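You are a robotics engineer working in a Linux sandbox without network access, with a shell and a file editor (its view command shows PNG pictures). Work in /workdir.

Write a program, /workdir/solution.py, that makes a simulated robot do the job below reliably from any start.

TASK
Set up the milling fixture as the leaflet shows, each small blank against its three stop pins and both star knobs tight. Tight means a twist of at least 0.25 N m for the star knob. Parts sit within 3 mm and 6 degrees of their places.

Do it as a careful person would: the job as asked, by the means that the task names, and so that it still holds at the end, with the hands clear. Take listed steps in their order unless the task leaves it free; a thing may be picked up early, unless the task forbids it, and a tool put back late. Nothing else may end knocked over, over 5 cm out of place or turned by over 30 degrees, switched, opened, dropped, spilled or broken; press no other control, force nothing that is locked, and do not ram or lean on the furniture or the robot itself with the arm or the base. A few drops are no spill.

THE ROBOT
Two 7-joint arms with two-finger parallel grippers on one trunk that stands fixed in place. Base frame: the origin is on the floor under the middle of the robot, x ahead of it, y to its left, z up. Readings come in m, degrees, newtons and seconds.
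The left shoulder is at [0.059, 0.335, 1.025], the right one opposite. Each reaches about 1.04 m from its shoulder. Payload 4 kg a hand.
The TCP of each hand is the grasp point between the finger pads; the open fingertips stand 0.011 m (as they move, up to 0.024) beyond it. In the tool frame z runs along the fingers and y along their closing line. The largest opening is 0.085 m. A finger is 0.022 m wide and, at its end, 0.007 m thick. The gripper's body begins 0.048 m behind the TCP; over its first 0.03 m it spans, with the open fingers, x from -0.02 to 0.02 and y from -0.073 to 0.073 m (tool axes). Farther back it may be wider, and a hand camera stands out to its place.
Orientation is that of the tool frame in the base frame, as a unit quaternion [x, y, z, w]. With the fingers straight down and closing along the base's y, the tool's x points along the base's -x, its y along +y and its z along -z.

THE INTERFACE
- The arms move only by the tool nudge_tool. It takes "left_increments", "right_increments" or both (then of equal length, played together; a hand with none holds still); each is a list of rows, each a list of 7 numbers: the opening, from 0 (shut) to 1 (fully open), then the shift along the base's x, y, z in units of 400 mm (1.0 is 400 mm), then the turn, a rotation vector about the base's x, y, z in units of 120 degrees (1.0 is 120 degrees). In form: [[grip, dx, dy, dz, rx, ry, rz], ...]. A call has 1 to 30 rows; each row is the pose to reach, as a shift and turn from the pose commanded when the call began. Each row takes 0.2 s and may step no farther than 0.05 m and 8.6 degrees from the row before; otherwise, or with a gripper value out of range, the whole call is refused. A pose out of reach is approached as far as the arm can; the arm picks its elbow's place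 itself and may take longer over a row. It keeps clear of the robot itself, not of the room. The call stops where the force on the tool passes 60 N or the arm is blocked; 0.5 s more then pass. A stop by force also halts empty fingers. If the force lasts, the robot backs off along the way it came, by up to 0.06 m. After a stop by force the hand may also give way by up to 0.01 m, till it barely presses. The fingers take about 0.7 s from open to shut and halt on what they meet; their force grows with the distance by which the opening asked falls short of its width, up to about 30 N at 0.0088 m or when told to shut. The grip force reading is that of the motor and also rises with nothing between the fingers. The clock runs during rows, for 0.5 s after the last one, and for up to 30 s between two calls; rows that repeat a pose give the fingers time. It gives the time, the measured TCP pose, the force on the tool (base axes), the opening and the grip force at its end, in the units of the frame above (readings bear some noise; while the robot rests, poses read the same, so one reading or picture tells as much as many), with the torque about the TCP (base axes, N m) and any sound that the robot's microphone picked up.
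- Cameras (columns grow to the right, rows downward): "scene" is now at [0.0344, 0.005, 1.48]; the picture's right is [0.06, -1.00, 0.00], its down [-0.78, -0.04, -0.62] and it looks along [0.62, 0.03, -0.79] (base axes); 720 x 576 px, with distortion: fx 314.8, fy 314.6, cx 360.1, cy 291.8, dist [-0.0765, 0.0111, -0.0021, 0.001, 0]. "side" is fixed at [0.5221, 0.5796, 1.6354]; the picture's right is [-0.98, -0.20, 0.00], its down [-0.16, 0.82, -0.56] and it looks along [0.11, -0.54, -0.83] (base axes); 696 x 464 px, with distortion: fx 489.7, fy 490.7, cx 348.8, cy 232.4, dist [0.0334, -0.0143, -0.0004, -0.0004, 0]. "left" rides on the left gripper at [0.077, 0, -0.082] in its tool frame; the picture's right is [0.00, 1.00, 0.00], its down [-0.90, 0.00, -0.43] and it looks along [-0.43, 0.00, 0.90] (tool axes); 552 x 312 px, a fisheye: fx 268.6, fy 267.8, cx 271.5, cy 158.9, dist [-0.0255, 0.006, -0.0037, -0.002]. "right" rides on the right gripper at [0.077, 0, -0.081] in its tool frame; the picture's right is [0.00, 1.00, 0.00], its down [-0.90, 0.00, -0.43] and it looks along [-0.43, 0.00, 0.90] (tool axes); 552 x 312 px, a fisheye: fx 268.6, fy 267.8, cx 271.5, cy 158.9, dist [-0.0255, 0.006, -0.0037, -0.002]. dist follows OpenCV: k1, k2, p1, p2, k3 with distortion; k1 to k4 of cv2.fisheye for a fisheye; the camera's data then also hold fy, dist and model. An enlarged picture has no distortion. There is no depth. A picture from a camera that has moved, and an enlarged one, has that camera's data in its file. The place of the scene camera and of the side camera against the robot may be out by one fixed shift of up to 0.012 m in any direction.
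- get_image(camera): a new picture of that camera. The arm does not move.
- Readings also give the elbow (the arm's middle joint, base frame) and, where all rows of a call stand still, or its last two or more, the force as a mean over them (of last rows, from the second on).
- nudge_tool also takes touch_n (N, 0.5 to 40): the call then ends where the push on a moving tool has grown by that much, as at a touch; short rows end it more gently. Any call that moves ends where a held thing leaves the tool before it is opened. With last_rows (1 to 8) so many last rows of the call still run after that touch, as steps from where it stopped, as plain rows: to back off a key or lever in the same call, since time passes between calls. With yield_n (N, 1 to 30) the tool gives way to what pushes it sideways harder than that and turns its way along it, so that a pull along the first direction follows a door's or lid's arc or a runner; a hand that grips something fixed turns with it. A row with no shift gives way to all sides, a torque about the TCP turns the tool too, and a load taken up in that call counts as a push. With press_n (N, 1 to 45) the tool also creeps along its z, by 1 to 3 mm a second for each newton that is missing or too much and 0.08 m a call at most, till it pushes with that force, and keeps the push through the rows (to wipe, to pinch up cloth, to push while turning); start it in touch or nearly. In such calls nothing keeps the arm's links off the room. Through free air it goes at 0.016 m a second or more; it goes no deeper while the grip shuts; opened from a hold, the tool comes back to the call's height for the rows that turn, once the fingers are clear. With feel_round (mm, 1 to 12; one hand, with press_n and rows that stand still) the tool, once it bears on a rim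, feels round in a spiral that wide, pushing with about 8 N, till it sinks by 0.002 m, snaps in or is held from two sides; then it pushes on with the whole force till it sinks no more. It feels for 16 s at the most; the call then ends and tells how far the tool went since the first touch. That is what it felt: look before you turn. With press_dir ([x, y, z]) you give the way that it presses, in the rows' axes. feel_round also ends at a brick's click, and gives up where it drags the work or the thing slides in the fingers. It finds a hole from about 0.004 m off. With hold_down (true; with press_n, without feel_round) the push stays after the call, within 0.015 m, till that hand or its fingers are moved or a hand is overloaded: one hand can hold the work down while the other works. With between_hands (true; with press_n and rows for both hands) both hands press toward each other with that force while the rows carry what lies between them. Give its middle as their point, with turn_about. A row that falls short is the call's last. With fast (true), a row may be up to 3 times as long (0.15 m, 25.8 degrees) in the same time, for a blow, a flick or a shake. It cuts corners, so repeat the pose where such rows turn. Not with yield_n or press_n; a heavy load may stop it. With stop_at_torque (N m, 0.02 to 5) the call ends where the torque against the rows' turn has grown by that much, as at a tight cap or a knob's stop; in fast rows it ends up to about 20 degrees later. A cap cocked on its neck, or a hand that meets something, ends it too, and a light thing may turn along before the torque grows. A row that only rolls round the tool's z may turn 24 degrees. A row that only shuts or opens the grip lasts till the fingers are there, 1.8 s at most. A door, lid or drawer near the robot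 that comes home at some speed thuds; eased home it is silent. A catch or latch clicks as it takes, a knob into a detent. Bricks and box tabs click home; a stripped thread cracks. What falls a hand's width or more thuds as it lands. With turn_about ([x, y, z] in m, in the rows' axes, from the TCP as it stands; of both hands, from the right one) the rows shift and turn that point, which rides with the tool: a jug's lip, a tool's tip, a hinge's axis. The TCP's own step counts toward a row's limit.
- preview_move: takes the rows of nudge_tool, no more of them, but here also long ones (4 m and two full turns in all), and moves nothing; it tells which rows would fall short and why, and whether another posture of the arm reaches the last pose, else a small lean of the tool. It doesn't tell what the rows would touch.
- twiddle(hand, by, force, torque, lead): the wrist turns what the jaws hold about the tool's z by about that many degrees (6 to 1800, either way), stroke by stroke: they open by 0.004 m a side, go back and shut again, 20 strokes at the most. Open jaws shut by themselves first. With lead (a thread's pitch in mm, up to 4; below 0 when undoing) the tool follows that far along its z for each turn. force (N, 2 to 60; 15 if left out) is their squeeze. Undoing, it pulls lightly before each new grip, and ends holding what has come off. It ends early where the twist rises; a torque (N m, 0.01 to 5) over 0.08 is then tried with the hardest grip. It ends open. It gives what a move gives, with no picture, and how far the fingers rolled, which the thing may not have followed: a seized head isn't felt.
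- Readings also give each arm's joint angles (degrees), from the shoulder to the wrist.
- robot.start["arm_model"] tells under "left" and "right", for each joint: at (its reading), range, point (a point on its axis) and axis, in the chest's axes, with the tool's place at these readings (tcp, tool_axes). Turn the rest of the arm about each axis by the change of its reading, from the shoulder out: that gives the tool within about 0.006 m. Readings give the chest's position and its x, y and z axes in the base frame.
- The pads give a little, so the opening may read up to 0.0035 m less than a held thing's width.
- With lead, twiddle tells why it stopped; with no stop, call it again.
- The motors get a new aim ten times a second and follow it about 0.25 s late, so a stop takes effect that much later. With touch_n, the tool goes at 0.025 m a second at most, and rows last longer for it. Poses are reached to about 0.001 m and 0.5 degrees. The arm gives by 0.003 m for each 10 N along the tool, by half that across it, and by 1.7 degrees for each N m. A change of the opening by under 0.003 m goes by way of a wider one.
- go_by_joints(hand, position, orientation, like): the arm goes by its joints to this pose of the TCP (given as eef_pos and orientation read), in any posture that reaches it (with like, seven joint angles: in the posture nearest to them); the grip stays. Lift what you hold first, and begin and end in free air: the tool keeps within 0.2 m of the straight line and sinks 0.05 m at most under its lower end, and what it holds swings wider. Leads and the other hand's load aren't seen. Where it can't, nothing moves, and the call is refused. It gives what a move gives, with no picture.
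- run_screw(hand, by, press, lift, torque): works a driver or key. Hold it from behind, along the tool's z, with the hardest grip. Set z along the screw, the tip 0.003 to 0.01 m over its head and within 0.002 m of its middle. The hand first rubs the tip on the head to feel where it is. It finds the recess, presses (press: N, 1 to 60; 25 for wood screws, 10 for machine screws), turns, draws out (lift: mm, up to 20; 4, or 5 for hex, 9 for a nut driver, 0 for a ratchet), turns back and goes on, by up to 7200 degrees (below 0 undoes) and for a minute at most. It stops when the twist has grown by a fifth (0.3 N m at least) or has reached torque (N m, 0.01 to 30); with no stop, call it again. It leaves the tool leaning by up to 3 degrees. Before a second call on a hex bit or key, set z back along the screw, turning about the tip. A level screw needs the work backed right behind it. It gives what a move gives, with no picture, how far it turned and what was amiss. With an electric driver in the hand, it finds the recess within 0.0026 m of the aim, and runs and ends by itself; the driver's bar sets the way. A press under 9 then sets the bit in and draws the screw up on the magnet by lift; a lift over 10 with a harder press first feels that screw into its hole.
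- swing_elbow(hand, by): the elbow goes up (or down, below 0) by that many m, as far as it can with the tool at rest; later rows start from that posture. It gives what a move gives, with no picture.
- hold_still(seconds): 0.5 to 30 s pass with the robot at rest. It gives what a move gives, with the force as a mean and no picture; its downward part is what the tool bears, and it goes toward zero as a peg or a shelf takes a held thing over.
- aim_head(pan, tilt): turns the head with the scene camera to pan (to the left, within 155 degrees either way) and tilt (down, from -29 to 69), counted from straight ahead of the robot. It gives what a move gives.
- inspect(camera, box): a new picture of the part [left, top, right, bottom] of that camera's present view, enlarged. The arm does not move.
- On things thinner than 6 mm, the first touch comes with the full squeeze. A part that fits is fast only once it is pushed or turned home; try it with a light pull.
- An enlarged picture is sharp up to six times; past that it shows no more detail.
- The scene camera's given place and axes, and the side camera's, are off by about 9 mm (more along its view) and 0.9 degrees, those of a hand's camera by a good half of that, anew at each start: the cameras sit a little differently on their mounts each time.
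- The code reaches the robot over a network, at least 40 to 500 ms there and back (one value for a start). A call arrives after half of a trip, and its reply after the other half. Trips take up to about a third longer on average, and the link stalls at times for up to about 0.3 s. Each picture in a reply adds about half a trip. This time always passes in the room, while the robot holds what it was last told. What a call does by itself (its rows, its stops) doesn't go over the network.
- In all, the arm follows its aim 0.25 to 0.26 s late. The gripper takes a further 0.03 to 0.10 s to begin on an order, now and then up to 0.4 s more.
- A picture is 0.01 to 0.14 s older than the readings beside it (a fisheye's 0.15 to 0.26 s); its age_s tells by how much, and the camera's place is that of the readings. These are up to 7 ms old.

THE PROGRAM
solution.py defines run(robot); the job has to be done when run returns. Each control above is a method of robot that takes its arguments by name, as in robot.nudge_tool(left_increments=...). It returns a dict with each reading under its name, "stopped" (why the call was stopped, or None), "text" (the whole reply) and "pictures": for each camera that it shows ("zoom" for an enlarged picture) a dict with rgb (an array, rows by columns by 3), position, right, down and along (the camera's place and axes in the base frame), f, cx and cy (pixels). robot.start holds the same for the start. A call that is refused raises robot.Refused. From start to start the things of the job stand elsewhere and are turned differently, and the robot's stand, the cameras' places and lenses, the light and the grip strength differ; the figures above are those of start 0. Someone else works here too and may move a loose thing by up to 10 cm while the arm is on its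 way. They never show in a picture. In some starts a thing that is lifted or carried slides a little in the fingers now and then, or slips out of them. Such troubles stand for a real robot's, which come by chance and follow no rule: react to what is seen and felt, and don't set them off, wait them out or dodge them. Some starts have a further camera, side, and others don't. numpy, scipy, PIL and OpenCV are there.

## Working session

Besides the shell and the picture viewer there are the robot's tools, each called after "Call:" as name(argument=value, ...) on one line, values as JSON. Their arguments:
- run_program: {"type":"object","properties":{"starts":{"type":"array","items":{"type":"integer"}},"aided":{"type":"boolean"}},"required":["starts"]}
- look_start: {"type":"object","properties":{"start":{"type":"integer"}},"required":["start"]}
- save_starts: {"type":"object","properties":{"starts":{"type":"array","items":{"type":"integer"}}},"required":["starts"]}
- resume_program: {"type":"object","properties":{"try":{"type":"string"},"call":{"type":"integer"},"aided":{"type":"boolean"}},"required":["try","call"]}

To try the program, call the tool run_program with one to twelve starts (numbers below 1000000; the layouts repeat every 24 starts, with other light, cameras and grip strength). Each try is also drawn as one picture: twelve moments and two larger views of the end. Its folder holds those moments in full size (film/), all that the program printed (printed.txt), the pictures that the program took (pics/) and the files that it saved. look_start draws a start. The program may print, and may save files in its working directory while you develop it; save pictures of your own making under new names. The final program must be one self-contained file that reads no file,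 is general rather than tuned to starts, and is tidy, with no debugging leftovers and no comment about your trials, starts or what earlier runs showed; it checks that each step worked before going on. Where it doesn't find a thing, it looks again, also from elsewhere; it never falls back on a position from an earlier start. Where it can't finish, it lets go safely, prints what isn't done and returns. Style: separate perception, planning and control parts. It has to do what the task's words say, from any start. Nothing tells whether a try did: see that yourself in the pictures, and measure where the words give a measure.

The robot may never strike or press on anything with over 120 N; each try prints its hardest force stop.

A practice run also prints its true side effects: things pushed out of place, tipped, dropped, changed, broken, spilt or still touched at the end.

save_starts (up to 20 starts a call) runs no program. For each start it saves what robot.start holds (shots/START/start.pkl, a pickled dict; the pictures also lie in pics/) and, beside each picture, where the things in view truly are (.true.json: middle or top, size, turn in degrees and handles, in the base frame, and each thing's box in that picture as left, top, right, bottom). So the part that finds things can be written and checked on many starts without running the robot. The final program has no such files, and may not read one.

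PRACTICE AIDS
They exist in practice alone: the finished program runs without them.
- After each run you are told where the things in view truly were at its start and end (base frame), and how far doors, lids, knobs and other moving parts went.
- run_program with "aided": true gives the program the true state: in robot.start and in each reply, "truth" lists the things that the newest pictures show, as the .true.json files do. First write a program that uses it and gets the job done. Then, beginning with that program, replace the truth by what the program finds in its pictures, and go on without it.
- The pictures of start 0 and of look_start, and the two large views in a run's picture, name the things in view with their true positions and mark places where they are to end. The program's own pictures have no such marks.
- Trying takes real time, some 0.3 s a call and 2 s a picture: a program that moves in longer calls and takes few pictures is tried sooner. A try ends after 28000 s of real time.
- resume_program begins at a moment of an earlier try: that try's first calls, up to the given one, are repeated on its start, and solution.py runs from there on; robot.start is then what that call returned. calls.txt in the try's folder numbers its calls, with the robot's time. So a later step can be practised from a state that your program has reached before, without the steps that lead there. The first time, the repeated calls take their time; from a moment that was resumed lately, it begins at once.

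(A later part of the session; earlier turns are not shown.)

```bash
cd /workdir; cat src/a_model.py src/b_perception.py | head -500
```

```text
"""Set up the milling fixture as its leaflet shows.

Order: six rest buttons, six stop pins, two blanks (each pushed against its three pins), two bridge
clamps, two washers, two star knobs (screwed tight).

The file has five parts: models, perception, planning, control, and the job that ties them together.
Lengths are in mm and angles in degrees; a pose is a 4 x 4 matrix in the robot's base frame.
"""
import contextlib
import copy
import itertools
from dataclasses import dataclass, replace
from functools import lru_cache

import cv2
import numpy as np
from scipy.ndimage import map_coordinates
from scipy.optimize import least_squares, minimize
from scipy.spatial.transform import Rotation


class Trouble(Exception):
    """A step did not work as planned."""


# ======================================================================================================
# Models: poses, the fixture, its parts and the gripper
# ======================================================================================================

def shift(x=0.0, y=0.0, z=0.0):
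    pose = np.eye(4)
    pose[:3, 3] = x, y, z
    return pose


def turn(x=0.0, y=0.0, z=0.0):
    """The pose that turns by this rotation vector."""
    pose = np.eye(4)
    pose[:3, :3] = cv2.Rodrigues(np.radians([float(x), float(y), float(z)]))[0]
    return pose


def turn_about(point, vector):
    return shift(*point) @ turn(*vector) @ shift(*-np.asarray(point))


def inverse(pose):
    return np.linalg.inv(pose)


def apply(pose, points):
    return np.asarray(points) @ pose[:3, :3].T + pose[:3, 3]


def origin(pose):
    return pose[:3, 3].copy()


def heading(pose):
    """Direction of the pose's x axis, seen from above."""
    return np.degrees(np.arctan2(pose[1, 0], pose[0, 0]))


def tilt(pose):
    """Angle between the pose's z axis and the upright."""
    return np.degrees(np.arccos(np.clip(pose[2, 2], -1, 1)))


def wrap(angle, period=360.0):
    return (angle + period / 2) % period - period / 2


def difference(start, end):
    """Shift and rotation vector, in base axes, that lead from one pose to another."""
    rotation = Rotation.from_matrix(end[:3, :3] @ start[:3, :3].T)
    return origin(end) - origin(start), rotation.as_rotvec(degrees=True)


def blend(start, end, share):
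    offset, rotation = difference(start, end)
    return shift(*offset * share) @ turn_about(origin(start), rotation * share) @ start


def raised(pose, height):
    return shift(z=height) @ pose


def leaning(azimuth, lean):
    """Tool orientation with the fingers down and leaning toward the azimuth, the camera on top."""
    return turn(z=azimuth) @ turn(y=-lean) @ turn(x=180)


def circle(radius, z, count=48):
    angle = (np.arange(count) + 0.5) * 2 * np.pi / count
    return np.c_[radius * np.cos(angle), radius * np.sin(angle), np.full(count, float(z))]


def turned(*profile):
    """Points on a round body, from pairs of radius and height."""
    return np.concatenate([circle(radius, z) for radius, z in profile])


def rounded_box(length, width, radius, z):
    corners = circle(radius, z, 24)
    return corners + np.sign(corners) * [length / 2 - radius, width / 2 - radius, 0]


def star(scale, z):
    """Outline of the star knob's five lobes, one of them on the x axis."""
    angle = np.arange(120) * 2 * np.pi / 120
    radius = scale * (17.7 + 1.7 * np.cos(5 * angle))
    return np.c_[radius * np.cos(angle), radius * np.sin(angle), np.full(120, float(z))]


@dataclass(frozen=True, eq=False)
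class Kind:
    """A sort of thing. Its frame lies in the middle of the face it rests on, x along its length."""
    name: str
    length: float
    width: float
    height: float
    corner: float               # radius of its corners, seen from above
    colour: str = 'grey'
    shank: float = 0.0          # length of the shank below the resting face
    period: float = 180.0       # turn after which it looks the same; 0 for a round thing
    hull: np.ndarray = None     # points whose silhouette is the edge that shows in pictures
    bore: float = 0.0           # radius of the hole through its top
    entry: float = 0.0          # height over its place at which it meets its hole, pins or stud
    solids: tuple = ()          # its head and its shank, each as the points of a convex hull
    lying: tuple = (90, 115)    # the tilts from which it comes to lie on its side when let go


PEG_SHANK = turned((4.9, 0), (4.9, -9.5), (3.8, -11.5))
BUTTON = Kind('rest button', 16, 16, 11.5, 8, 'black', shank=11.5, period=0, entry=11.5,
              hull=turned((8, 10.5), (7.2, 11.5)), solids=(turned((8, 0), (8, 10.5), (7.2, 11.5)), PEG_SHANK))
PIN_HEAD = turned((6, 0), (6, 24), (4.2, 28.5))
PIN = Kind('stop pin', 12, 12, 28.5, 6, 'brass', shank=11.5, period=0, entry=11.5,
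           hull=PIN_HEAD, solids=(PIN_HEAD, PEG_SHANK))
BLANK = Kind('small blank', 100, 44, 20, 0.5, entry=17, hull=rounded_box(99.8, 43.9, 0.5, 20))
CLAMP = Kind('bridge clamp', 112, 24, 14, 4, 'blue', bore=6, entry=26.5,
             hull=np.r_[rounded_box(112, 24, 4, 0), rounded_box(112, 24, 4, 14)])
WASHER = Kind('thick washer', 26, 26, 5, 13, period=0, bore=5.5, entry=12.5, hull=circle(12.6, 5))
KNOB = Kind('star knob', 39, 39, 31, 19.5, 'red', period=72, entry=7.5,
            hull=np.r_[star(1, 20), star(1, 27), star(0.85, 31)])
RACK = Kind('rack', 136, 86, 18.3, 5, 'white',
            hull=np.r_[rounded_box(136, 86, 5, 0), rounded_box(136, 86, 5, 18)])
TRAY = Kind('washer tray', 100, 40, 4, 1, hull=rounded_box(100, 40, 1, 4))
RIB = Kind('rib of the washer tray', 14, 40, 12, 1)
PLATE = Kind('fixture plate', 160, 240, 0, 8)
STUD = Kind('stud', 10, 10, 58, 5, 'black')
SCREW = Kind('corner screw', 13, 13, 6, 6.5, 'black')
RING = Kind('yellow ring', 18, 18, 0, 9, 'brass')
BENCH = Kind('bench', 2000, 2000, 0, 1)

# A part that has fallen is handled like a peg (a rest button or a stop pin): as a head and a shank along z.
AS_FALLEN = {BUTTON: BUTTON, PIN: PIN,
             KNOB: Kind(KNOB.name, 36, 36, 11, 18, 'red', shank=20, period=0, lying=(75, 92),
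                        solids=(turned((18, 0), (18, 7), (15.3, 11)), turned((10, 0), (10, -20)))),
             CLAMP: Kind(CLAMP.name, 14, 24, 112, 1, 'blue', lying=(90, 90),
                         solids=(apply(shift(7, 0, 56) @ turn(y=-90), CLAMP.hull),))}


@dataclass(eq=False)
class Thing:
    kind: Kind
    pose: np.ndarray

    @property
    def top(self):
        return self.pose[2, 3] + self.kind.height

    def is_among(self, things):
        """Whether one of the things is of its kind and at its place."""
        return any(thing.kind is self.kind and distance_to(thing, origin(self.pose)) < 0 for thing in things)

    def points(self, depth=0.0):
        """Points round its top, and at a depth below the face it rests on."""
        kind = self.kind
        rim = rounded_box(kind.length, kind.width, kind.corner, 0)
        rim = np.concatenate([rim * [scale, 1, 1] for scale in (1, 0.6, 0.2)])
        return apply(self.pose, np.r_[rim + [0, 0, kind.height], rim - [0, 0, depth]])

    def surface(self):
        """Points on its head and its shank."""
        return apply(self.pose, np.concatenate(self.kind.solids))


# Places in the plate's frame, which lies in the middle of its top face.
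PLATE_THICKNESS = 25.0
BUTTON_HOLES = [(30, -40), (-2, -54), (-36, -40), (30, 40), (-2, 54), (-36, 40)]
PIN_HOLES = [(56, 44), (34, 72), (-36, 72), (56, -44), (34, -72), (-36, -72)]
RINGS = np.array([(x, y, 0.0) for x, y in PIN_HOLES + BUTTON_HOLES])
BLANK_PLACES = [(0, 44), (0, -44)]
STUDS = [(32, 0), (-32, 0)]
SCREWS = list(itertools.product((-66, 66), (-106, 106)))
RACK_SLOTS = list(itertools.product((-46, 0, 46), (-23, 23)))
TRAY_SLOTS = [(-29, 0), (29, 0)]

THREAD_PITCH = 1.5
TIGHT = 0.25                    # N m

FULL_OPENING = 85.0
PAD_HALF_WIDTH = 11.0
CAMERA_ON_TOOL = np.array([77.0, 0.0, -82.0])
CAMERA_AXIS = np.array([-0.43, 0.0, 0.903])


def fingertip(opening):
    """How far the fingertips stand beyond the TCP; they swing forward as they close."""
    return np.sqrt(57.5 ** 2 - (opening / 2 - 5.7) ** 2) - 33.0


@lru_cache(maxsize=None)
def gripper_blocks(opening):
    """The hand as convex blocks in the tool frame: (outline in y and z, lowest x, highest x)."""
    gap, tip = opening / 2, fingertip(opening)
    elbow = -66 - opening / 4
    finger = [
        ([(gap, tip), (gap + 7.5, tip), (gap + 7.5, tip - 38), (gap, tip - 38)], PAD_HALF_WIDTH),
        ([(gap + 7, tip - 6.5), (gap + 12.5, tip - 6.5), (gap + 14.5, tip - 12), (gap + 14.5, tip - 38),
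          (gap + 7, tip - 38)], 7.5),
        ([(gap + 7, tip - 18), (gap + 14.5, tip - 18), (gap + 31, tip - 47), (gap + 32.5, tip - 52),
          (gap + 2, tip - 52), (gap + 2, tip - 40)], 11),
        ([(gap + 32.5, tip - 50), (66 + opening / 12, elbow), (52, elbow - 8), (gap + 20, tip - 52)], 11),
        ([(gap + 1.5, tip - 39), (gap + 14, tip - 39), (20, -78), (7, -78)], 16),
    ]
    blocks = [(np.array(outline) * [side, 1], -half, half) for outline, half in finger for side in (1, -1)]
    blocks.append((np.array([(-20, -51), (20, -51), (43, -86), (-43, -86)]), -20, 20))
    blocks.append((np.array([(-38, -105), (38, -105), (38, -150), (-38, -150)]), -38, 38))
    blocks.append((np.array([(-18, -86), (18, -86), (18, -125), (-18, -125)]), -57, -36))
    blocks.append((np.array([(-22, -72), (22, -72), (22, -115), (-22, -115)]), 50, 104))
    return blocks


@lru_cache(maxsize=None)
def gripper_points(opening):
    """Points on the hand's surface, in the tool frame."""
    points = []
    for outline, low, high in gripper_blocks(opening):
        pitch = 3.5 if outline[:, 1].max() > -50 else 8.0
        for start, end in zip(outline, np.roll(outline, -1, axis=0)):
            edge = np.linspace(start, end, int(np.linalg.norm(end - start) / pitch) + 1, endpoint=False)
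            for x in np.linspace(low, high, int((high - low) / pitch) + 2):
                points.append(np.c_[np.full(len(edge), x), edge])
    return np.concatenate(points)


def distance_to(thing, points):
    """Signed distance from points to a thing, taken as solid from its top down to the bench."""
    kind = thing.kind
    local = (points - thing.pose[:3, 3]) @ thing.pose[:3, :3]
    x = np.abs(local[..., 0]) - kind.length / 2 + kind.corner
    y = np.abs(local[..., 1]) - kind.width / 2 + kind.corner
    side = np.hypot(np.maximum(x, 0), np.maximum(y, 0)) + np.minimum(np.maximum(x, y), 0) - kind.corner
    up = local[..., 2] - kind.height
    return np.hypot(np.maximum(side, 0), np.maximum(up, 0)) + np.minimum(np.maximum(side, up), 0)


def clearance(points, obstacles, enough=30.0):
    """The least distance from the points to any of the obstacles, up to what is enough."""
    low, high = points.min(axis=0), points.max(axis=0)
    least = enough
    for thing in obstacles:
        gap = np.linalg.norm((origin(thing.pose).clip(low, high) - origin(thing.pose))[:2])
        if gap < np.hypot(thing.kind.length, thing.kind.width) / 2 + least:
            near = points[points[:, 2] < thing.top + least]
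            least = distance_to(thing, near).min(initial=least)
    return least


def floor_under(point, things):
    """The height of the highest thing under a point."""
    return max(thing.top for thing in things if distance_to(thing, np.r_[point[:2], -1000]) < 0)


def bounds(part):
    """An upright box round a part that lies in any way."""
    frame = turn(z=heading(part.pose @ turn(z=90)))
    points = apply(inverse(frame), part.surface())
    low, high = points.min(axis=0), points.max(axis=0)
    kind = Kind('fallen part', *(high - low) / [1, 1, 2], min(part.kind.corner, *(high - low)[:2] / 2))
    return Thing(kind, frame @ shift(*(low + high) / 2))


def fixture_things(plate):
    """The bench and the bare fixture as obstacles."""
    return ([Thing(BENCH, raised(plate, -PLATE_THICKNESS)), Thing(PLATE, plate)]
            + [Thing(kind, plate @ shift(*at))
               for kind, places in ((STUD, STUDS), (SCREW, SCREWS), (RING, PIN_HOLES)) for at in places])


def press_on_pins(blank, plate):
    """How far a blank on the fixture stands past touching each of its three pins, were they fixed."""
    gaps = distance_to(blank, apply(plate, [(x, y, 0) for x, y in PIN_HOLES])) - PIN.width / 2
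    return -np.sort(gaps)[:3]


def holes_in(things):
    """The poses of the holes for pegs in those of the things that have any."""
    places = {PLATE: PIN_HOLES + BUTTON_HOLES, RACK: RACK_SLOTS}
    return [thing.pose @ shift(*at, thing.kind.height) for thing in things for at in places.get(thing.kind, [])]


def leaflet_steps(plate):
    """The leaflet's steps in their order, each as the list of its parts at their places."""
    on_blanks = BUTTON.height + BLANK.height
    layers = [(BUTTON, BUTTON_HOLES, 0, 0),
              (PIN, PIN_HOLES, 0, 0),
              (BLANK, BLANK_PLACES, BUTTON.height, 0),
              (CLAMP, STUDS, on_blanks, 90),
              (WASHER, STUDS, on_blanks + CLAMP.height, 0),
              (KNOB, STUDS, on_blanks + CLAMP.height + WASHER.height, 0)]
    return [[Thing(kind, plate @ shift(x, y, z) @ turn(z=yaw)) for x, y in places]
            for kind, places, z, yaw in layers]

# ======================================================================================================
# Perception: pictures in, poses out
# ======================================================================================================

# Weights on log R, G, B that are high on a colour and low round it. Grey things reflect whatever is
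# near, so their edges count in either sense.
COLOUR_CUES = {'black': (-0.33, -0.34, -0.33), 'brass': (0.5, 0.0, -1.0), 'yellow': (0.5, 0.5, -1.0),
               'blue': (-0.6, -0.4, 1.0), 'red': (1.0, -1.0, 0.0), 'white': (1.0, -0.7, 0.3)}
# log(R/G) and log(B/G) of each colour, less those of the green bench top.
CHROMA = {'bench': (0.0, 0.0), 'grey': (0.3, 0.2), 'red': (1.3, 0.25), 'blue': (-0.2, 0.65),
          'brass': (0.5, -0.55)}
# The same for telling a whole part from all that may lie round it.
MASK_CUES = {'black': (0.7, -2.0, 0.3), 'brass': (0.7, 0.3, -1.0), 'red': (0.8, -0.2, -0.6), 'blue': (-1.0, 0.0, 1.0)}
FAINTEST_EDGE = 0.04


class View:
    """An enlarged, undistorted picture with the corrected pose of its camera."""

    def __init__(self, picture, mount):
        self.log_rgb = np.log(picture['rgb'].astype(np.float32) + 10)
        self.reported = np.eye(4)
        axes = np.c_[picture['right'], picture['down'], picture['along']]
        self.reported[:3, :3] = Rotation.from_matrix(axes).as_matrix()
        self.reported[:3, 3] = np.array(picture['position']) * 1000
        self.pose = self.reported @ mount
        self.focal = picture['f']
        self.centre = np.array([picture['cx'], picture['cy']])
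        self.hidden = np.zeros(self.log_rgb.shape[:2], np.uint8)

    def project(self, points, pose=None):
        pose = self.pose if pose is None else pose
        local = (points - pose[:3, 3]) @ pose[:3, :3]
        return local[..., :2] / np.maximum(local[..., 2:], 1.0) * self.focal + self.centre

    def pixels_per_mm(self, point):
        return self.focal / max((point - origin(self.pose)) @ self.pose[:3, 2], 1.0)

    def hiding(self, solids, margin):
        """This view with the silhouettes of convex solids, each given by its points, left out."""
        view = copy.copy(self)
        view.hidden = self.hidden.copy()
        for points in solids:
            corners = cv2.convexHull(np.round(self.project(points)).astype(np.int32))
            cv2.fillConvexPoly(view.hidden, corners, 1)
            cv2.polylines(view.hidden, [corners], True, 1, 2 * margin + 1)
        return view

    def shows(self, pixels):
        height, width = self.hidden.shape
        column, row = np.round(pixels[..., 0]).astype(int), np.round(pixels[..., 1]).astype(int)
        inside = (column >= 2) & (column < width - 2) & (row >= 2) & (row < height - 2)
        return inside & (self.hidden[row.clip(0, height - 1), column.clip(0, width - 1)] == 0)

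    def colours_at(self, points):
        return sample(self.log_rgb, self.project(points))


def sample(image, pixels):
    where = [pixels[..., 1], pixels[..., 0]]
    return np.stack([map_coordinates(image[..., k], where, order=1, mode='nearest') for k in range(3)], -1)


def contrast(inside, outside, colour):
    """How much of an edge of that colour lies between two log colours."""
    if colour in COLOUR_CUES:
        return (inside - outside) @ np.float32(COLOUR_CUES[colour])
    step = inside - outside
    return np.abs(step.mean(-1)) + np.abs(step[..., 0] + step[..., 2] - 2 * step[..., 1]) / 2


def find_edges(view, pixels, normals, reach, colour):
    """For each pixel, the offset along its normal to the best edge within reach, and its strength."""
    steps = np.arange(-np.ceil(reach) - 1.25, np.ceil(reach) + 1.3, 0.25)
    smooth = cv2.GaussianBlur(view.log_rgb, (0, 0), 0.7)
    profile = sample(smooth, pixels[:, None] + steps[:, None] * normals[:, None])
    strength = contrast(profile[:, :-10], profile[:, 10:], colour)
    offsets = steps[5:-5]
    best = np.argmax(strength * (1 - 0.3 * (offsets / offsets[-1]) ** 2), axis=1)
    return offsets[best], strength[np.arange(len(best)), best]


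def silhouette(view, pose, hull, count, longest=np.inf):
    """Points round the silhouette of a convex hull (in its own frame) and their normals in the picture."""
    pixels = view.project(apply(pose, hull))
    first = cv2.convexHull(pixels.astype(np.float32), returnPoints=False)[:, 0]
    second = np.roll(first, -1)
    sides = pixels[second] - pixels[first]
    lengths = np.linalg.norm(sides, axis=1) + 1e-9
    used = lengths * (np.linalg.norm(hull[second, :2] - hull[first, :2], axis=1) < longest)
    ends = np.cumsum(used)
    along = (np.arange(count) + 0.5) / count * ends[-1]
    side = np.searchsorted(ends, along)
    share = ((ends[side] - along) / lengths[side])[:, None]
    normals = sides[side, ::-1] * [1, -1] / lengths[side, None]
    return hull[first[side]] * share + hull[second[side]] * (1 - share), normals


def outline(view, kind, pose):
    """The edges by which a thing shows: its silhouette and the rim of its bore."""
    points, normals = silhouette(view, pose, kind.hull, 120 if kind.length > 50 else 72,
                                 longest=4.0 if kind is KNOB else np.inf)
    if kind.bore:
        rim, outward = silhouette(view, pose, circle(kind.bore, kind.height), 36)
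        points, normals = np.r_[points, rim], np.r_[normals, -outward]
    return points, normals


def on_the_level(pose, values):
    """The freedom of a thing that stands on a level surface."""
    return shift(values[0], values[1]) @ turn_about(origin(pose), (0, 0, values[2])) @ pose


def search_outline(view, kind, poses, step):
    """The one of these nearby poses at which the outline lies best on edges."""
    points, normals = outline(view, kind, poses[len(poses) // 2])
    spread = max(1.0, 0.6 * step * view.pixels_per_mm(origin(poses[0])))
    smooth = cv2.GaussianBlur(view.log_rgb, (0, 0), 0.6 * spread)
    pixels = view.project(np.stack([apply(pose, points) for pose in poses]))
    strength = contrast(sample(smooth, pixels - spread * normals), sample(smooth, pixels + spread * normals),
                        kind.colour)
    return poses[np.argmax((np.sqrt(strength.clip(0, 0.6)) * view.shows(pixels)).sum(axis=1))]


def edge_support(view, kind, pose):
    """The share of the visible outline that lies on an edge in the picture."""
    points, normals = outline(view, kind, pose)
    pixels = view.project(apply(pose, points))
    visible = view.shows(pixels)
    near = max(1.2, 0.55 * view.pixels_per_mm(origin(pose)))
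    offsets, strength = find_edges(view, pixels, normals, 2.5 * near, kind.colour)
    good = visible & (np.abs(offsets) <= near) & (strength > FAINTEST_EDGE)
    return good.sum() / max(visible.sum(), 0.3 * len(points))


def fit_outline(view, kind, start, freedom=on_the_level, stiffness=(0.02, 0.02, 0.02)):
    """Moves a pose within its freedom until the outline lies on the picture's edges."""
    values = np.zeros(len(stiffness))
    scale = view.pixels_per_mm(origin(start))
    for reach in (max(3.0, 1.6 * scale), max(2.0, 1.0 * scale), max(2.0, 0.6 * scale)):
        points, normals = outline(view, kind, freedom(start, values))
        pixels = view.project(apply(freedom(start, values), points))
        offsets, strength = find_edges(view, pixels, normals, reach, kind.colour)
        edges = pixels + offsets[:, None] * normals
        weight = view.shows(pixels) * (strength > FAINTEST_EDGE)

        def misfit(trial):
            gaps = view.project(apply(freedom(start, trial), points)) - edges
            return np.r_[(gaps * normals).sum(axis=1) * weight, trial * stiffness]

        values = least_squares(misfit, values, loss='cauchy', f_scale=reach / 4, max_nfev=12).x
    return freedom(start, values)


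def locate(view, thing, reach):
    """Finds a standing thing within reach of where it is expected: its pose and its edge support."""
    kind = thing.kind
    step, swing = max(1.0, reach / 10), 36.0 if kind is KNOB else 6.0
    offsets = np.arange(-np.ceil(reach / step), np.ceil(reach / step) + 1) * step
    turns = np.linspace(-swing, swing, 2 * int(swing * kind.length / 250) + 3) if kind.period else [0.0]
    turned = [on_the_level(thing.pose, (0, 0, angle)) for angle in turns]
    poses = [shift(x, y) @ pose for pose in turned for x in offsets for y in offsets]
    pose = fit_outline(view, kind, search_outline(view, kind, poses, step),
                       stiffness=(0.02, 0.02, 0.02 if kind.period else 50.0))
    return pose, edge_support(view, kind, pose)


# ---- The plate's rings, which also calibrate the cameras ----------------------------------------------

class Plan:
    """Views redrawn as seen from straight above, true to scale at one height."""

    def __init__(self, views, low, high, z, pitch):
        self.low, self.z, self.pitch = np.asarray(low, float), z, pitch
        x, y = np.meshgrid(np.arange(low[0], high[0], pitch), np.arange(low[1], high[1], pitch))
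        self.points = np.stack([x, y, np.full_like(x, z)], axis=-1)
        self.log_rgb = np.zeros(self.points.shape, np.float32)
        self.seen = np.zeros(x.shape, bool)
        for view in views:
            pixels = view.project(self.points).astype(np.float32)
            shown = view.shows(pixels)
            blur = max(0.6, 0.4 * pitch * view.pixels_per_mm(self.points.mean(axis=(0, 1))))
            colours = cv2.remap(cv2.GaussianBlur(view.log_rgb, (0, 0), blur), pixels, None, cv2.INTER_LINEAR)
            if (shown & self.seen).any():
                colours += np.median((self.log_rgb - colours)[shown & self.seen], axis=0)
```

```bash
cd /workdir; sed -n 185,529p src/b_perception.py
```

```text
                colours += np.median((self.log_rgb - colours)[shown & self.seen], axis=0)
            self.log_rgb[shown & ~self.seen] = colours[shown & ~self.seen]
            self.seen |= shown

    def place(self, cell):
        return self.low + np.asarray(cell) * self.pitch

    def blobs(self, mask, thinnest):
        """The points of each connected patch of the mask, without its parts that are thinner than given."""
        mask = cv2.morphologyEx(np.uint8(mask), cv2.MORPH_OPEN, np.ones((int(thinnest / self.pitch),) * 2))
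        count, labels = cv2.connectedComponents(mask)
        return [self.points[labels == label] for label in range(1, count)]

    def covered_by(self, thing, margin=0.0):
        flat = self.points.copy()
        flat[..., 2] = -1000
        return distance_to(thing, flat) < margin


def find_plate(view, low, high, z):
    """The plate's rough pose, from the pattern of its six yellow rings; None if they don't show."""
    plan = Plan([view], low, high, z, 1.5)
    yellow = plan.log_rgb @ np.float32(COLOUR_CUES['yellow'])
    spots = (cv2.GaussianBlur(yellow, (0, 0), 4.8) - cv2.GaussianBlur(yellow, (0, 0), 10)) * plan.seen
    rows, columns = np.nonzero((spots == cv2.dilate(spots, np.ones((13, 13)))) & (spots > 0.03))
    strongest = np.argsort(-spots[rows, columns])[:70]
    found = plan.place(np.c_[columns, rows][strongest]) @ [1, 1j]
    pattern = np.array(PIN_HOLES) @ [1, 1j]
    best, least = None, 20.0
    for (a, b), (p, q) in itertools.product([(2, 5), (1, 4), (0, 5)], itertools.permutations(found, 2)):
        factor = (q - p) / (pattern[b] - pattern[a])
        if abs(abs(factor) - 1) < 0.1:
            misses = np.abs((p + factor * (pattern - pattern[a]))[:, None] - found).min(axis=1)
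            if misses.clip(0, 8).sum() < least:
                least, middle = misses.clip(0, 8).sum(), p - factor * pattern[a]
                best = shift(middle.real, middle.imag, z) @ turn(z=np.degrees(np.angle(factor)))
    return best


def plate_area(plate, size=110):
    return plate[:2, 3] - size, plate[:2, 3] + size, plate[2, 3]


@dataclass
class Sighting:
    """The rings that one picture shows."""
    camera: str
    view: View
    rings: np.ndarray           # their places on the plate
    pixels: np.ndarray

    def gaps(self, plate, mount):
        return self.view.project(apply(plate, self.rings), self.view.reported @ mount) - self.pixels


def sight_rings(camera, view, rough):
    """Finds the rings of a plate whose pose is roughly known; None if too few show."""
    plate = find_plate(view, *plate_area(rough, 140))
    rings, pixels = [], []
    for index, ring in enumerate(RINGS if plate is not None else []):
        radius, colour = (8.5, 'yellow') if index < len(PIN_HOLES) else (9.4, 'black')
        flat = Kind('ring', 2 * radius, 2 * radius, 0, radius, colour, period=0, hull=circle(radius, 0, 40))
        pose, support = locate(view, Thing(flat, plate @ shift(*ring)), 4.0)
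        if support > 0.7 and view.shows(view.project(apply(pose, flat.hull))).mean() > 0.8:
            rings.append(ring)
            pixels.append(view.project(origin(pose)))
    return Sighting(camera, view, np.array(rings), np.array(pixels)) if len(rings) >= 5 else None


def small_motion(values):
    return shift(*values[:3]) @ turn(*values[3:6])


def calibrate_hands(sightings, plate):
    """The plate's exact pose and each hand camera's error of mount; None if the sightings don't agree."""
    cameras = sorted({sighting.camera for sighting in sightings})

    def unpack(values):
        mounts = {camera: small_motion(values[4 + 6 * k:]) for k, camera in enumerate(cameras)}
        return shift(*values[:3]) @ plate @ turn(z=values[3]), mounts

    def misfit(values):
        pose, mounts = unpack(values)
        gaps = [sighting.gaps(pose, mounts[sighting.camera]) for sighting in sightings]
        # The noise of a pose reading moves all rings of a picture together, so their mean counts less.
        gaps = [(gap - 0.8 * gap.mean(axis=0)).ravel() for gap in gaps]
        return np.concatenate(gaps + [values[4:] * np.tile([0.02] * 3 + [0.2] * 3, len(cameras))])

    fit = least_squares(misfit, np.zeros(4 + 6 * len(cameras)), loss='soft_l1', f_scale=0.3)
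    return unpack(fit.x) if np.median(np.abs(fit.fun)) < 0.8 else None


def calibrate_fixed_camera(sighting, plate):
    """The error of mount of a camera, from its sighting of a plate whose pose is known."""
    def misfit(values):
        return np.r_[sighting.gaps(plate, small_motion(values)).ravel() / 0.3, values[:3] / 12, values[3:] / 0.9]

    return small_motion(least_squares(misfit, np.zeros(6), loss='soft_l1', f_scale=2.0).x)


# ---- The survey of the bench ---------------------------------------------------------------------------

class ColourPlan(Plan):
    """A plan whose cells are sorted by colour, with the bench top as the reference."""

    def __init__(self, views, low, high, z, pitch=2.0):
        super().__init__(views, low, high, z, pitch)
        chroma = self.log_rgb[..., [0, 2]] - self.log_rgb[..., [1]]
        greenest = self.seen & (chroma.sum(-1) <= np.percentile(chroma.sum(-1)[self.seen], 40))
        chroma -= np.median(chroma[greenest], axis=0)
        self.light = self.log_rgb.mean(-1) - np.median(self.log_rgb[greenest].mean(-1))
        nearest = np.argmin([np.linalg.norm(chroma - value, axis=-1) for value in CHROMA.values()], axis=0)
        self.masks = {name: (nearest == k) & self.seen for k, name in enumerate(CHROMA)}
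        self.masks['black'] = (self.light < -0.45) & self.masks['grey']
        self.masks['white'] = (self.light > 0.15) & self.masks['grey']
        self.masks['grey'] &= ~self.masks['black']


def match_rectangles(plan, mask, kind, count):
    """Rough poses of the places where the mask is most like the top of this kind of thing."""
    size = int(np.hypot(kind.length, kind.width) / 2 / plan.pitch) + 5
    x, y = np.meshgrid(*[np.arange(-size, size + 1) * plan.pitch] * 2)
    cells = np.stack([x, y, np.full_like(x, -1000)], axis=-1)
    angles = np.arange(0, 180, 6) if kind.period == 180 else [0]
    scores = []
    for angle in angles:
        distance = distance_to(Thing(kind, turn(z=angle)), cells)
        inside, border = distance < -1.5, (distance > 1.5) & (distance < 7)
        kernel = np.float32(inside / inside.sum() - 0.7 * border / border.sum())
        scores.append(cv2.filter2D(mask.astype(np.float32), -1, kernel, borderType=cv2.BORDER_CONSTANT))
    best, score = np.argmax(scores, axis=0), np.max(scores, axis=0)
    poses = []
    while len(poses) < count and score.max() > 0.45:
        row, column = np.unravel_index(score.argmax(), score.shape)
        poses.append(shift(*plan.place((column, row)), plan.z - kind.height) @ turn(z=angles[best[row, column]]))
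        score[plan.covered_by(Thing(kind, poses[-1]), 0.4 * kind.width)] = 0
    return poses


def best_view(views, point):
    """The picture that has this point nearest to its middle."""
    return min(views, key=lambda view: np.abs(view.project(point) / view.hidden.shape[::-1] - 0.5).max()
               + (not view.shows(view.project(point))))


def peg_in(view, hole):
    """The peg that seems to stand in a hole, or None."""
    ground = np.median(view.colours_at(apply(hole, circle(16, 0, 16))), axis=0)
    for kind, cue, least in ((PIN, 'yellow', 0.35), (BUTTON, 'black', 0.55)):
        foot, top, above = (np.median(contrast(view.colours_at(apply(hole, circle(3, z, 12))), ground, cue))
                            for z in (3, kind.height - 1, kind.height + 0.72 * kind.width))
        if min(foot, top) > least and above < 0.82 * top:
            return Thing(kind, hole)
    return None


def find_at(view, goal):
    """The part that stands at or near its goal, or None."""
    if goal.kind.shank:
        peg = peg_in(view, goal.pose)
        return peg if peg and peg.kind is goal.kind else None
    for reach in (3.0, 12.0):
        pose, support = locate(view, goal, reach)
        if support > 0.55:
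            return Thing(goal.kind, pose)
    return None


class Survey:
    """What stands on the bench round the fixture, from pictures taken from afar."""

    def __init__(self, views, plate):
        self.plate = plate
        self.bench = plate[2, 3] - PLATE_THICKNESS
        self.low, self.high = work_area(plate)
        self.things = []
        fixture = [np.r_[rounded_box(160, 240, 8, 0), rounded_box(160, 240, 8, -4)],
                   np.r_[rounded_box(104, 112, 8, 0), rounded_box(104, 112, 8, 46), rounded_box(104, 40, 19, 90)]]
        self.views = [view.hiding([apply(plate, solid) for solid in fixture], 1) for view in views]
        for hole in holes_in(self.find(RACK, 2)):
            self.things += filter(None, [peg_in(best_view(self.views, origin(hole)), hole)])
        self.find(KNOB, 2)
        self.find(CLAMP, 2)
        self.find(BLANK, 2, accept=self.is_plain)
        for tray in self.find(TRAY, 1):
            self.find_washers(tray)
        self.find_backdrop()

    def find(self, kind, count, accept=lambda thing: True):
        plan = ColourPlan(self.views, self.low, self.high, self.bench + kind.height)
        mask = plan.masks[kind.colour]
        for thing in self.things:
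            mask &= ~plan.covered_by(thing, 2.0)
        found = []
        for pose in match_rectangles(plan, mask, kind, count + 2):
            pose, support = locate(best_view(self.views, origin(pose)), Thing(kind, pose), 14.0)
            if support > 0.55 and accept(Thing(kind, pose)):
                found.append((support, Thing(kind, pose)))
        kept = []
        for _, thing in sorted(found, key=lambda entry: -entry[0]):
            if len(kept) < count and all(distance_to(other, origin(thing.pose)) > 0 for other in kept):
                kept.append(thing)
        self.things += kept
        return kept

    def is_plain(self, thing):
        """Tells a blank from the washer tray, which has much the same outline."""
        x, y = np.meshgrid(np.arange(-42.0, 43, 2), np.arange(-14.0, 15, 2))
        top = apply(thing.pose, np.stack([x, y, np.full_like(x, thing.kind.height)], axis=-1))
        light = best_view(self.views, origin(thing.pose)).colours_at(top).mean(-1)
        detail = cv2.GaussianBlur(light, (0, 0), 0.6) - cv2.GaussianBlur(light, (0, 0), 2.5)
        return np.percentile(np.abs(detail), 75) < 0.018

    def find_washers(self, tray):
        """Washers hardly show from afar, so each rib is taken to bear one until a hand has looked."""
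        for slot in TRAY_SLOTS:
            self.things += [Thing(RIB, tray.pose @ shift(*slot)), Thing(WASHER, tray.pose @ shift(*slot, RIB.height))]

    def find_backdrop(self):
        """Large things behind the fixture, such as the leaflet's stand, as a row of tall obstacles."""
        plan = ColourPlan(self.views, (self.plate[0, 3] + 100, self.low[1]), self.high, self.bench)
        mask = plan.seen & ~plan.masks['bench']
        for thing in self.things:
            mask &= ~plan.covered_by(thing, 1.6 * thing.kind.height)
        blobs = [blob for blob in plan.blobs(mask, 10) if len(blob) * plan.pitch ** 2 > 6000]
        for blob, y in itertools.product(blobs, np.arange(self.low[1], self.high[1], 40)):
            strip = blob[np.abs(blob[:, 1] - y) <= 20]
            if len(strip):
                low, high = strip.min(axis=0), strip.max(axis=0) + [50, 0, 0]
                kind = Kind('backdrop', *(high - low)[:2] + 2, 120, 1)
                self.things.append(Thing(kind, shift(*(low + high) / 2)))


def work_area(plate):
    """The low and high corner of the stretch of bench where the parts are looked for."""
    return plate[:2, 3] - [270, 470], plate[:2, 3] + [330, 470]


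# ---- Parts that have fallen ------------------------------------------------------------------------------

def unexplained(view, kind, things, margin):
    """The view without the known things that could be taken for this kind of part."""
    return view.hiding([thing.points() for thing in things
                        if thing.kind.colour in (kind.colour, 'red') or (thing.kind is CLAMP and kind is BUTTON)], margin)


def spot_fallen(view, kind, plate, things):
    """Rough places of the patches of a part's colour that no known thing explains, the likeliest first."""
    radius, area = kind.length / 2, 1.1 * kind.width * (kind.height + kind.shank)
    plan = ColourPlan([unexplained(view, kind, things, 2)], *work_area(plate),
                      plate[2, 3] - PLATE_THICKNESS + radius, 1.0)
    floors = [thing for thing in things if thing.kind.length > 50]
    camera, spots = origin(view.pose), []
    for blob in sorted(plan.blobs(plan.masks[kind.colour], 5), key=lambda blob: abs(np.log(len(blob) / area))):
        ray = camera + np.linspace(0.7, 1, 400)[:, None] * (blob.mean(axis=0) - camera)
        gaps = np.array([distance_to(floor, ray - [0, 0, radius + 0.5]) for floor in floors])
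        met = np.argmax(gaps.min(axis=0) < 0)
        if 0.11 < len(blob) / area < 3.3 and floors[gaps[:, met].argmin()].kind.name != 'backdrop':
            spots.append(ray[met])
    return spots


def colour_masks(views, kind, point):
    """For each view, the pixels of the part that lies near a point."""
    cues, scales = [], [view.pixels_per_mm(point) for view in views]
    for view, scale in zip(views, scales):
        cue = cv2.GaussianBlur(view.log_rgb, (0, 0), 1.5) @ np.float32(MASK_CUES[kind.colour])
        away = np.linalg.norm(np.indices(cue.shape)[::-1].transpose(1, 2, 0) - view.project(point), axis=-1)
        near = (away / scale < np.hypot(kind.height + kind.shank, kind.width) / 2 + 13) & (view.hidden == 0)
        cues.append(np.where(near, cue, -np.inf))
    peaks = [np.sort(cue, axis=None)[-int(0.15 * (kind.width * scale) ** 2):][0] for cue, scale in zip(cues, scales)]
    masks = []
    for cue, peak, scale in zip(cues, peaks, scales):
        mask = np.uint8(cue > max(peak, np.median(peaks)) - 0.6)
        for operation, size in ((cv2.MORPH_CLOSE, 1.5), (cv2.MORPH_OPEN, 3.5), (cv2.MORPH_CLOSE, 4.0)):
            disc = cv2.getStructuringElement(cv2.MORPH_ELLIPSE, (int(size * scale) | 1,) * 2)
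            mask = cv2.morphologyEx(mask, operation, disc)
        contours = cv2.findContours(mask, cv2.RETR_EXTERNAL, cv2.CHAIN_APPROX_SIMPLE)[0]
        areas = list(map(cv2.contourArea, contours))
        large = [contour for contour, area in zip(contours, areas) if area > 0.3 * max(areas)]
        masks.append(cv2.drawContours(np.zeros_like(mask), large, -1, 1, cv2.FILLED) > 0)
    return masks


def locate_fallen(views, kind, point, things):
    """A part that lies in any way near a point, from close views, and the share of its area that misfits."""
    views = [unexplained(view, kind, things, 4) for view in views]
    masks = colour_masks(views, kind, point)
    centres = [(view, np.argwhere(mask).mean(axis=0)[::-1]) for view, mask in zip(views, masks) if mask.any()]
    if len(centres) < 2:
        return None, np.inf
    point = least_squares(lambda trial: np.ravel([view.project(trial) - seen for view, seen in centres]), point).x
    level, near = point[2] + kind.length / 2, [thing for thing in things if distance_to(thing, point) < 45]
    views = [view.hiding([thing.points().clip([-np.inf, -np.inf, level]) for thing in things if thing.top > level], 2)
             for view in views]
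    rim = max((hole[2, 3] for hole in holes_in(things) if np.linalg.norm(hole[:2, 3] - point[:2]) < 8), default=0)

    def pose_of(values):
        return (shift(*point + values[:3]) @ turn(z=5 * values[3]) @ turn(y=5 * values[4])
                @ shift(z=0.37 * kind.shank - kind.height / 2))

    def misfit(values):
        head, *shank = (apply(pose_of(values), solid) for solid in kind.solids)
        wrong = 0.0
        for view, mask in zip(views, masks):
            drawn = np.zeros(mask.shape, np.uint8)
            for solid in [head] + [points.clip([-np.inf, -np.inf, rim]) for points in shank]:
                cv2.fillConvexPoly(drawn, cv2.convexHull(np.int32(8 * view.project(solid))), 1, shift=3)
            wrong += np.count_nonzero((drawn != mask) & (view.hidden == 0))
        return wrong / sum(map(np.count_nonzero, masks)) + 0.04 * max(0.0, -0.5 - clearance(head, near, 0.0))

    def refined(start):
        return minimize(misfit, start, method='Nelder-Mead',
                        options={'initial_simplex': start + 2 * np.eye(6, 5), 'xatol': 0.05, 'fatol': 0.001}).x

    starts = [np.array([0, 0, 0, yaw, pitch]) / 5 for pitch in range(0, 181, 30)
              for yaw in range(0, 360, 20 if pitch % 180 else 360)]
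    best = min(map(refined, sorted(starts, key=misfit)[:5] + [starts[0], starts[-1]]), key=misfit)
    best = min(best, refined(best + np.array([0, 0, 0, 0, 180]) / 5), key=misfit)
    return settled(Thing(kind, pose_of(best)), things), misfit(best)


def settled(part, things):
    """The part exactly upright, level or upside down and on its floor, if it was measured nearly so."""
    axis, middle = part.pose[:3, 2], [0, 0, part.kind.height / 2]
    angle = tilt(part.pose)
    if abs(wrap(angle, 90)) < min(10, 300 / part.kind.height):
        angle -= wrap(angle, 90)
    yaw = np.degrees(np.arctan2(axis[1], axis[0]))
    pose = shift(*apply(part.pose, middle)) @ turn(z=yaw) @ turn(y=angle) @ inverse(shift(*middle))
    gap = Thing(part.kind, pose).surface()[:, 2].min() - floor_under(apply(pose, middle), things)
    return Thing(part.kind, raised(pose, -gap) if abs(gap) < 2.5 else pose)


def find_flat(view, kind, low, high, things):
    """A part that lies flat on anything within a rectangle and is not among the things, or None."""
    view = view.hiding([thing.points() for thing in things if thing.kind is kind], 2)
    best, most = None, 0.6
    for x, y in itertools.product(np.arange(low[0], high[0], 16), np.arange(low[1], high[1], 16)):
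        pose, support = locate(view, Thing(kind, shift(x, y, floor_under([x, y], things))), 10.0)
        if support > most and abs(floor_under(origin(pose), things) - pose[2, 3]) < 1:
            best, most = Thing(kind, pose), support
    return best
```

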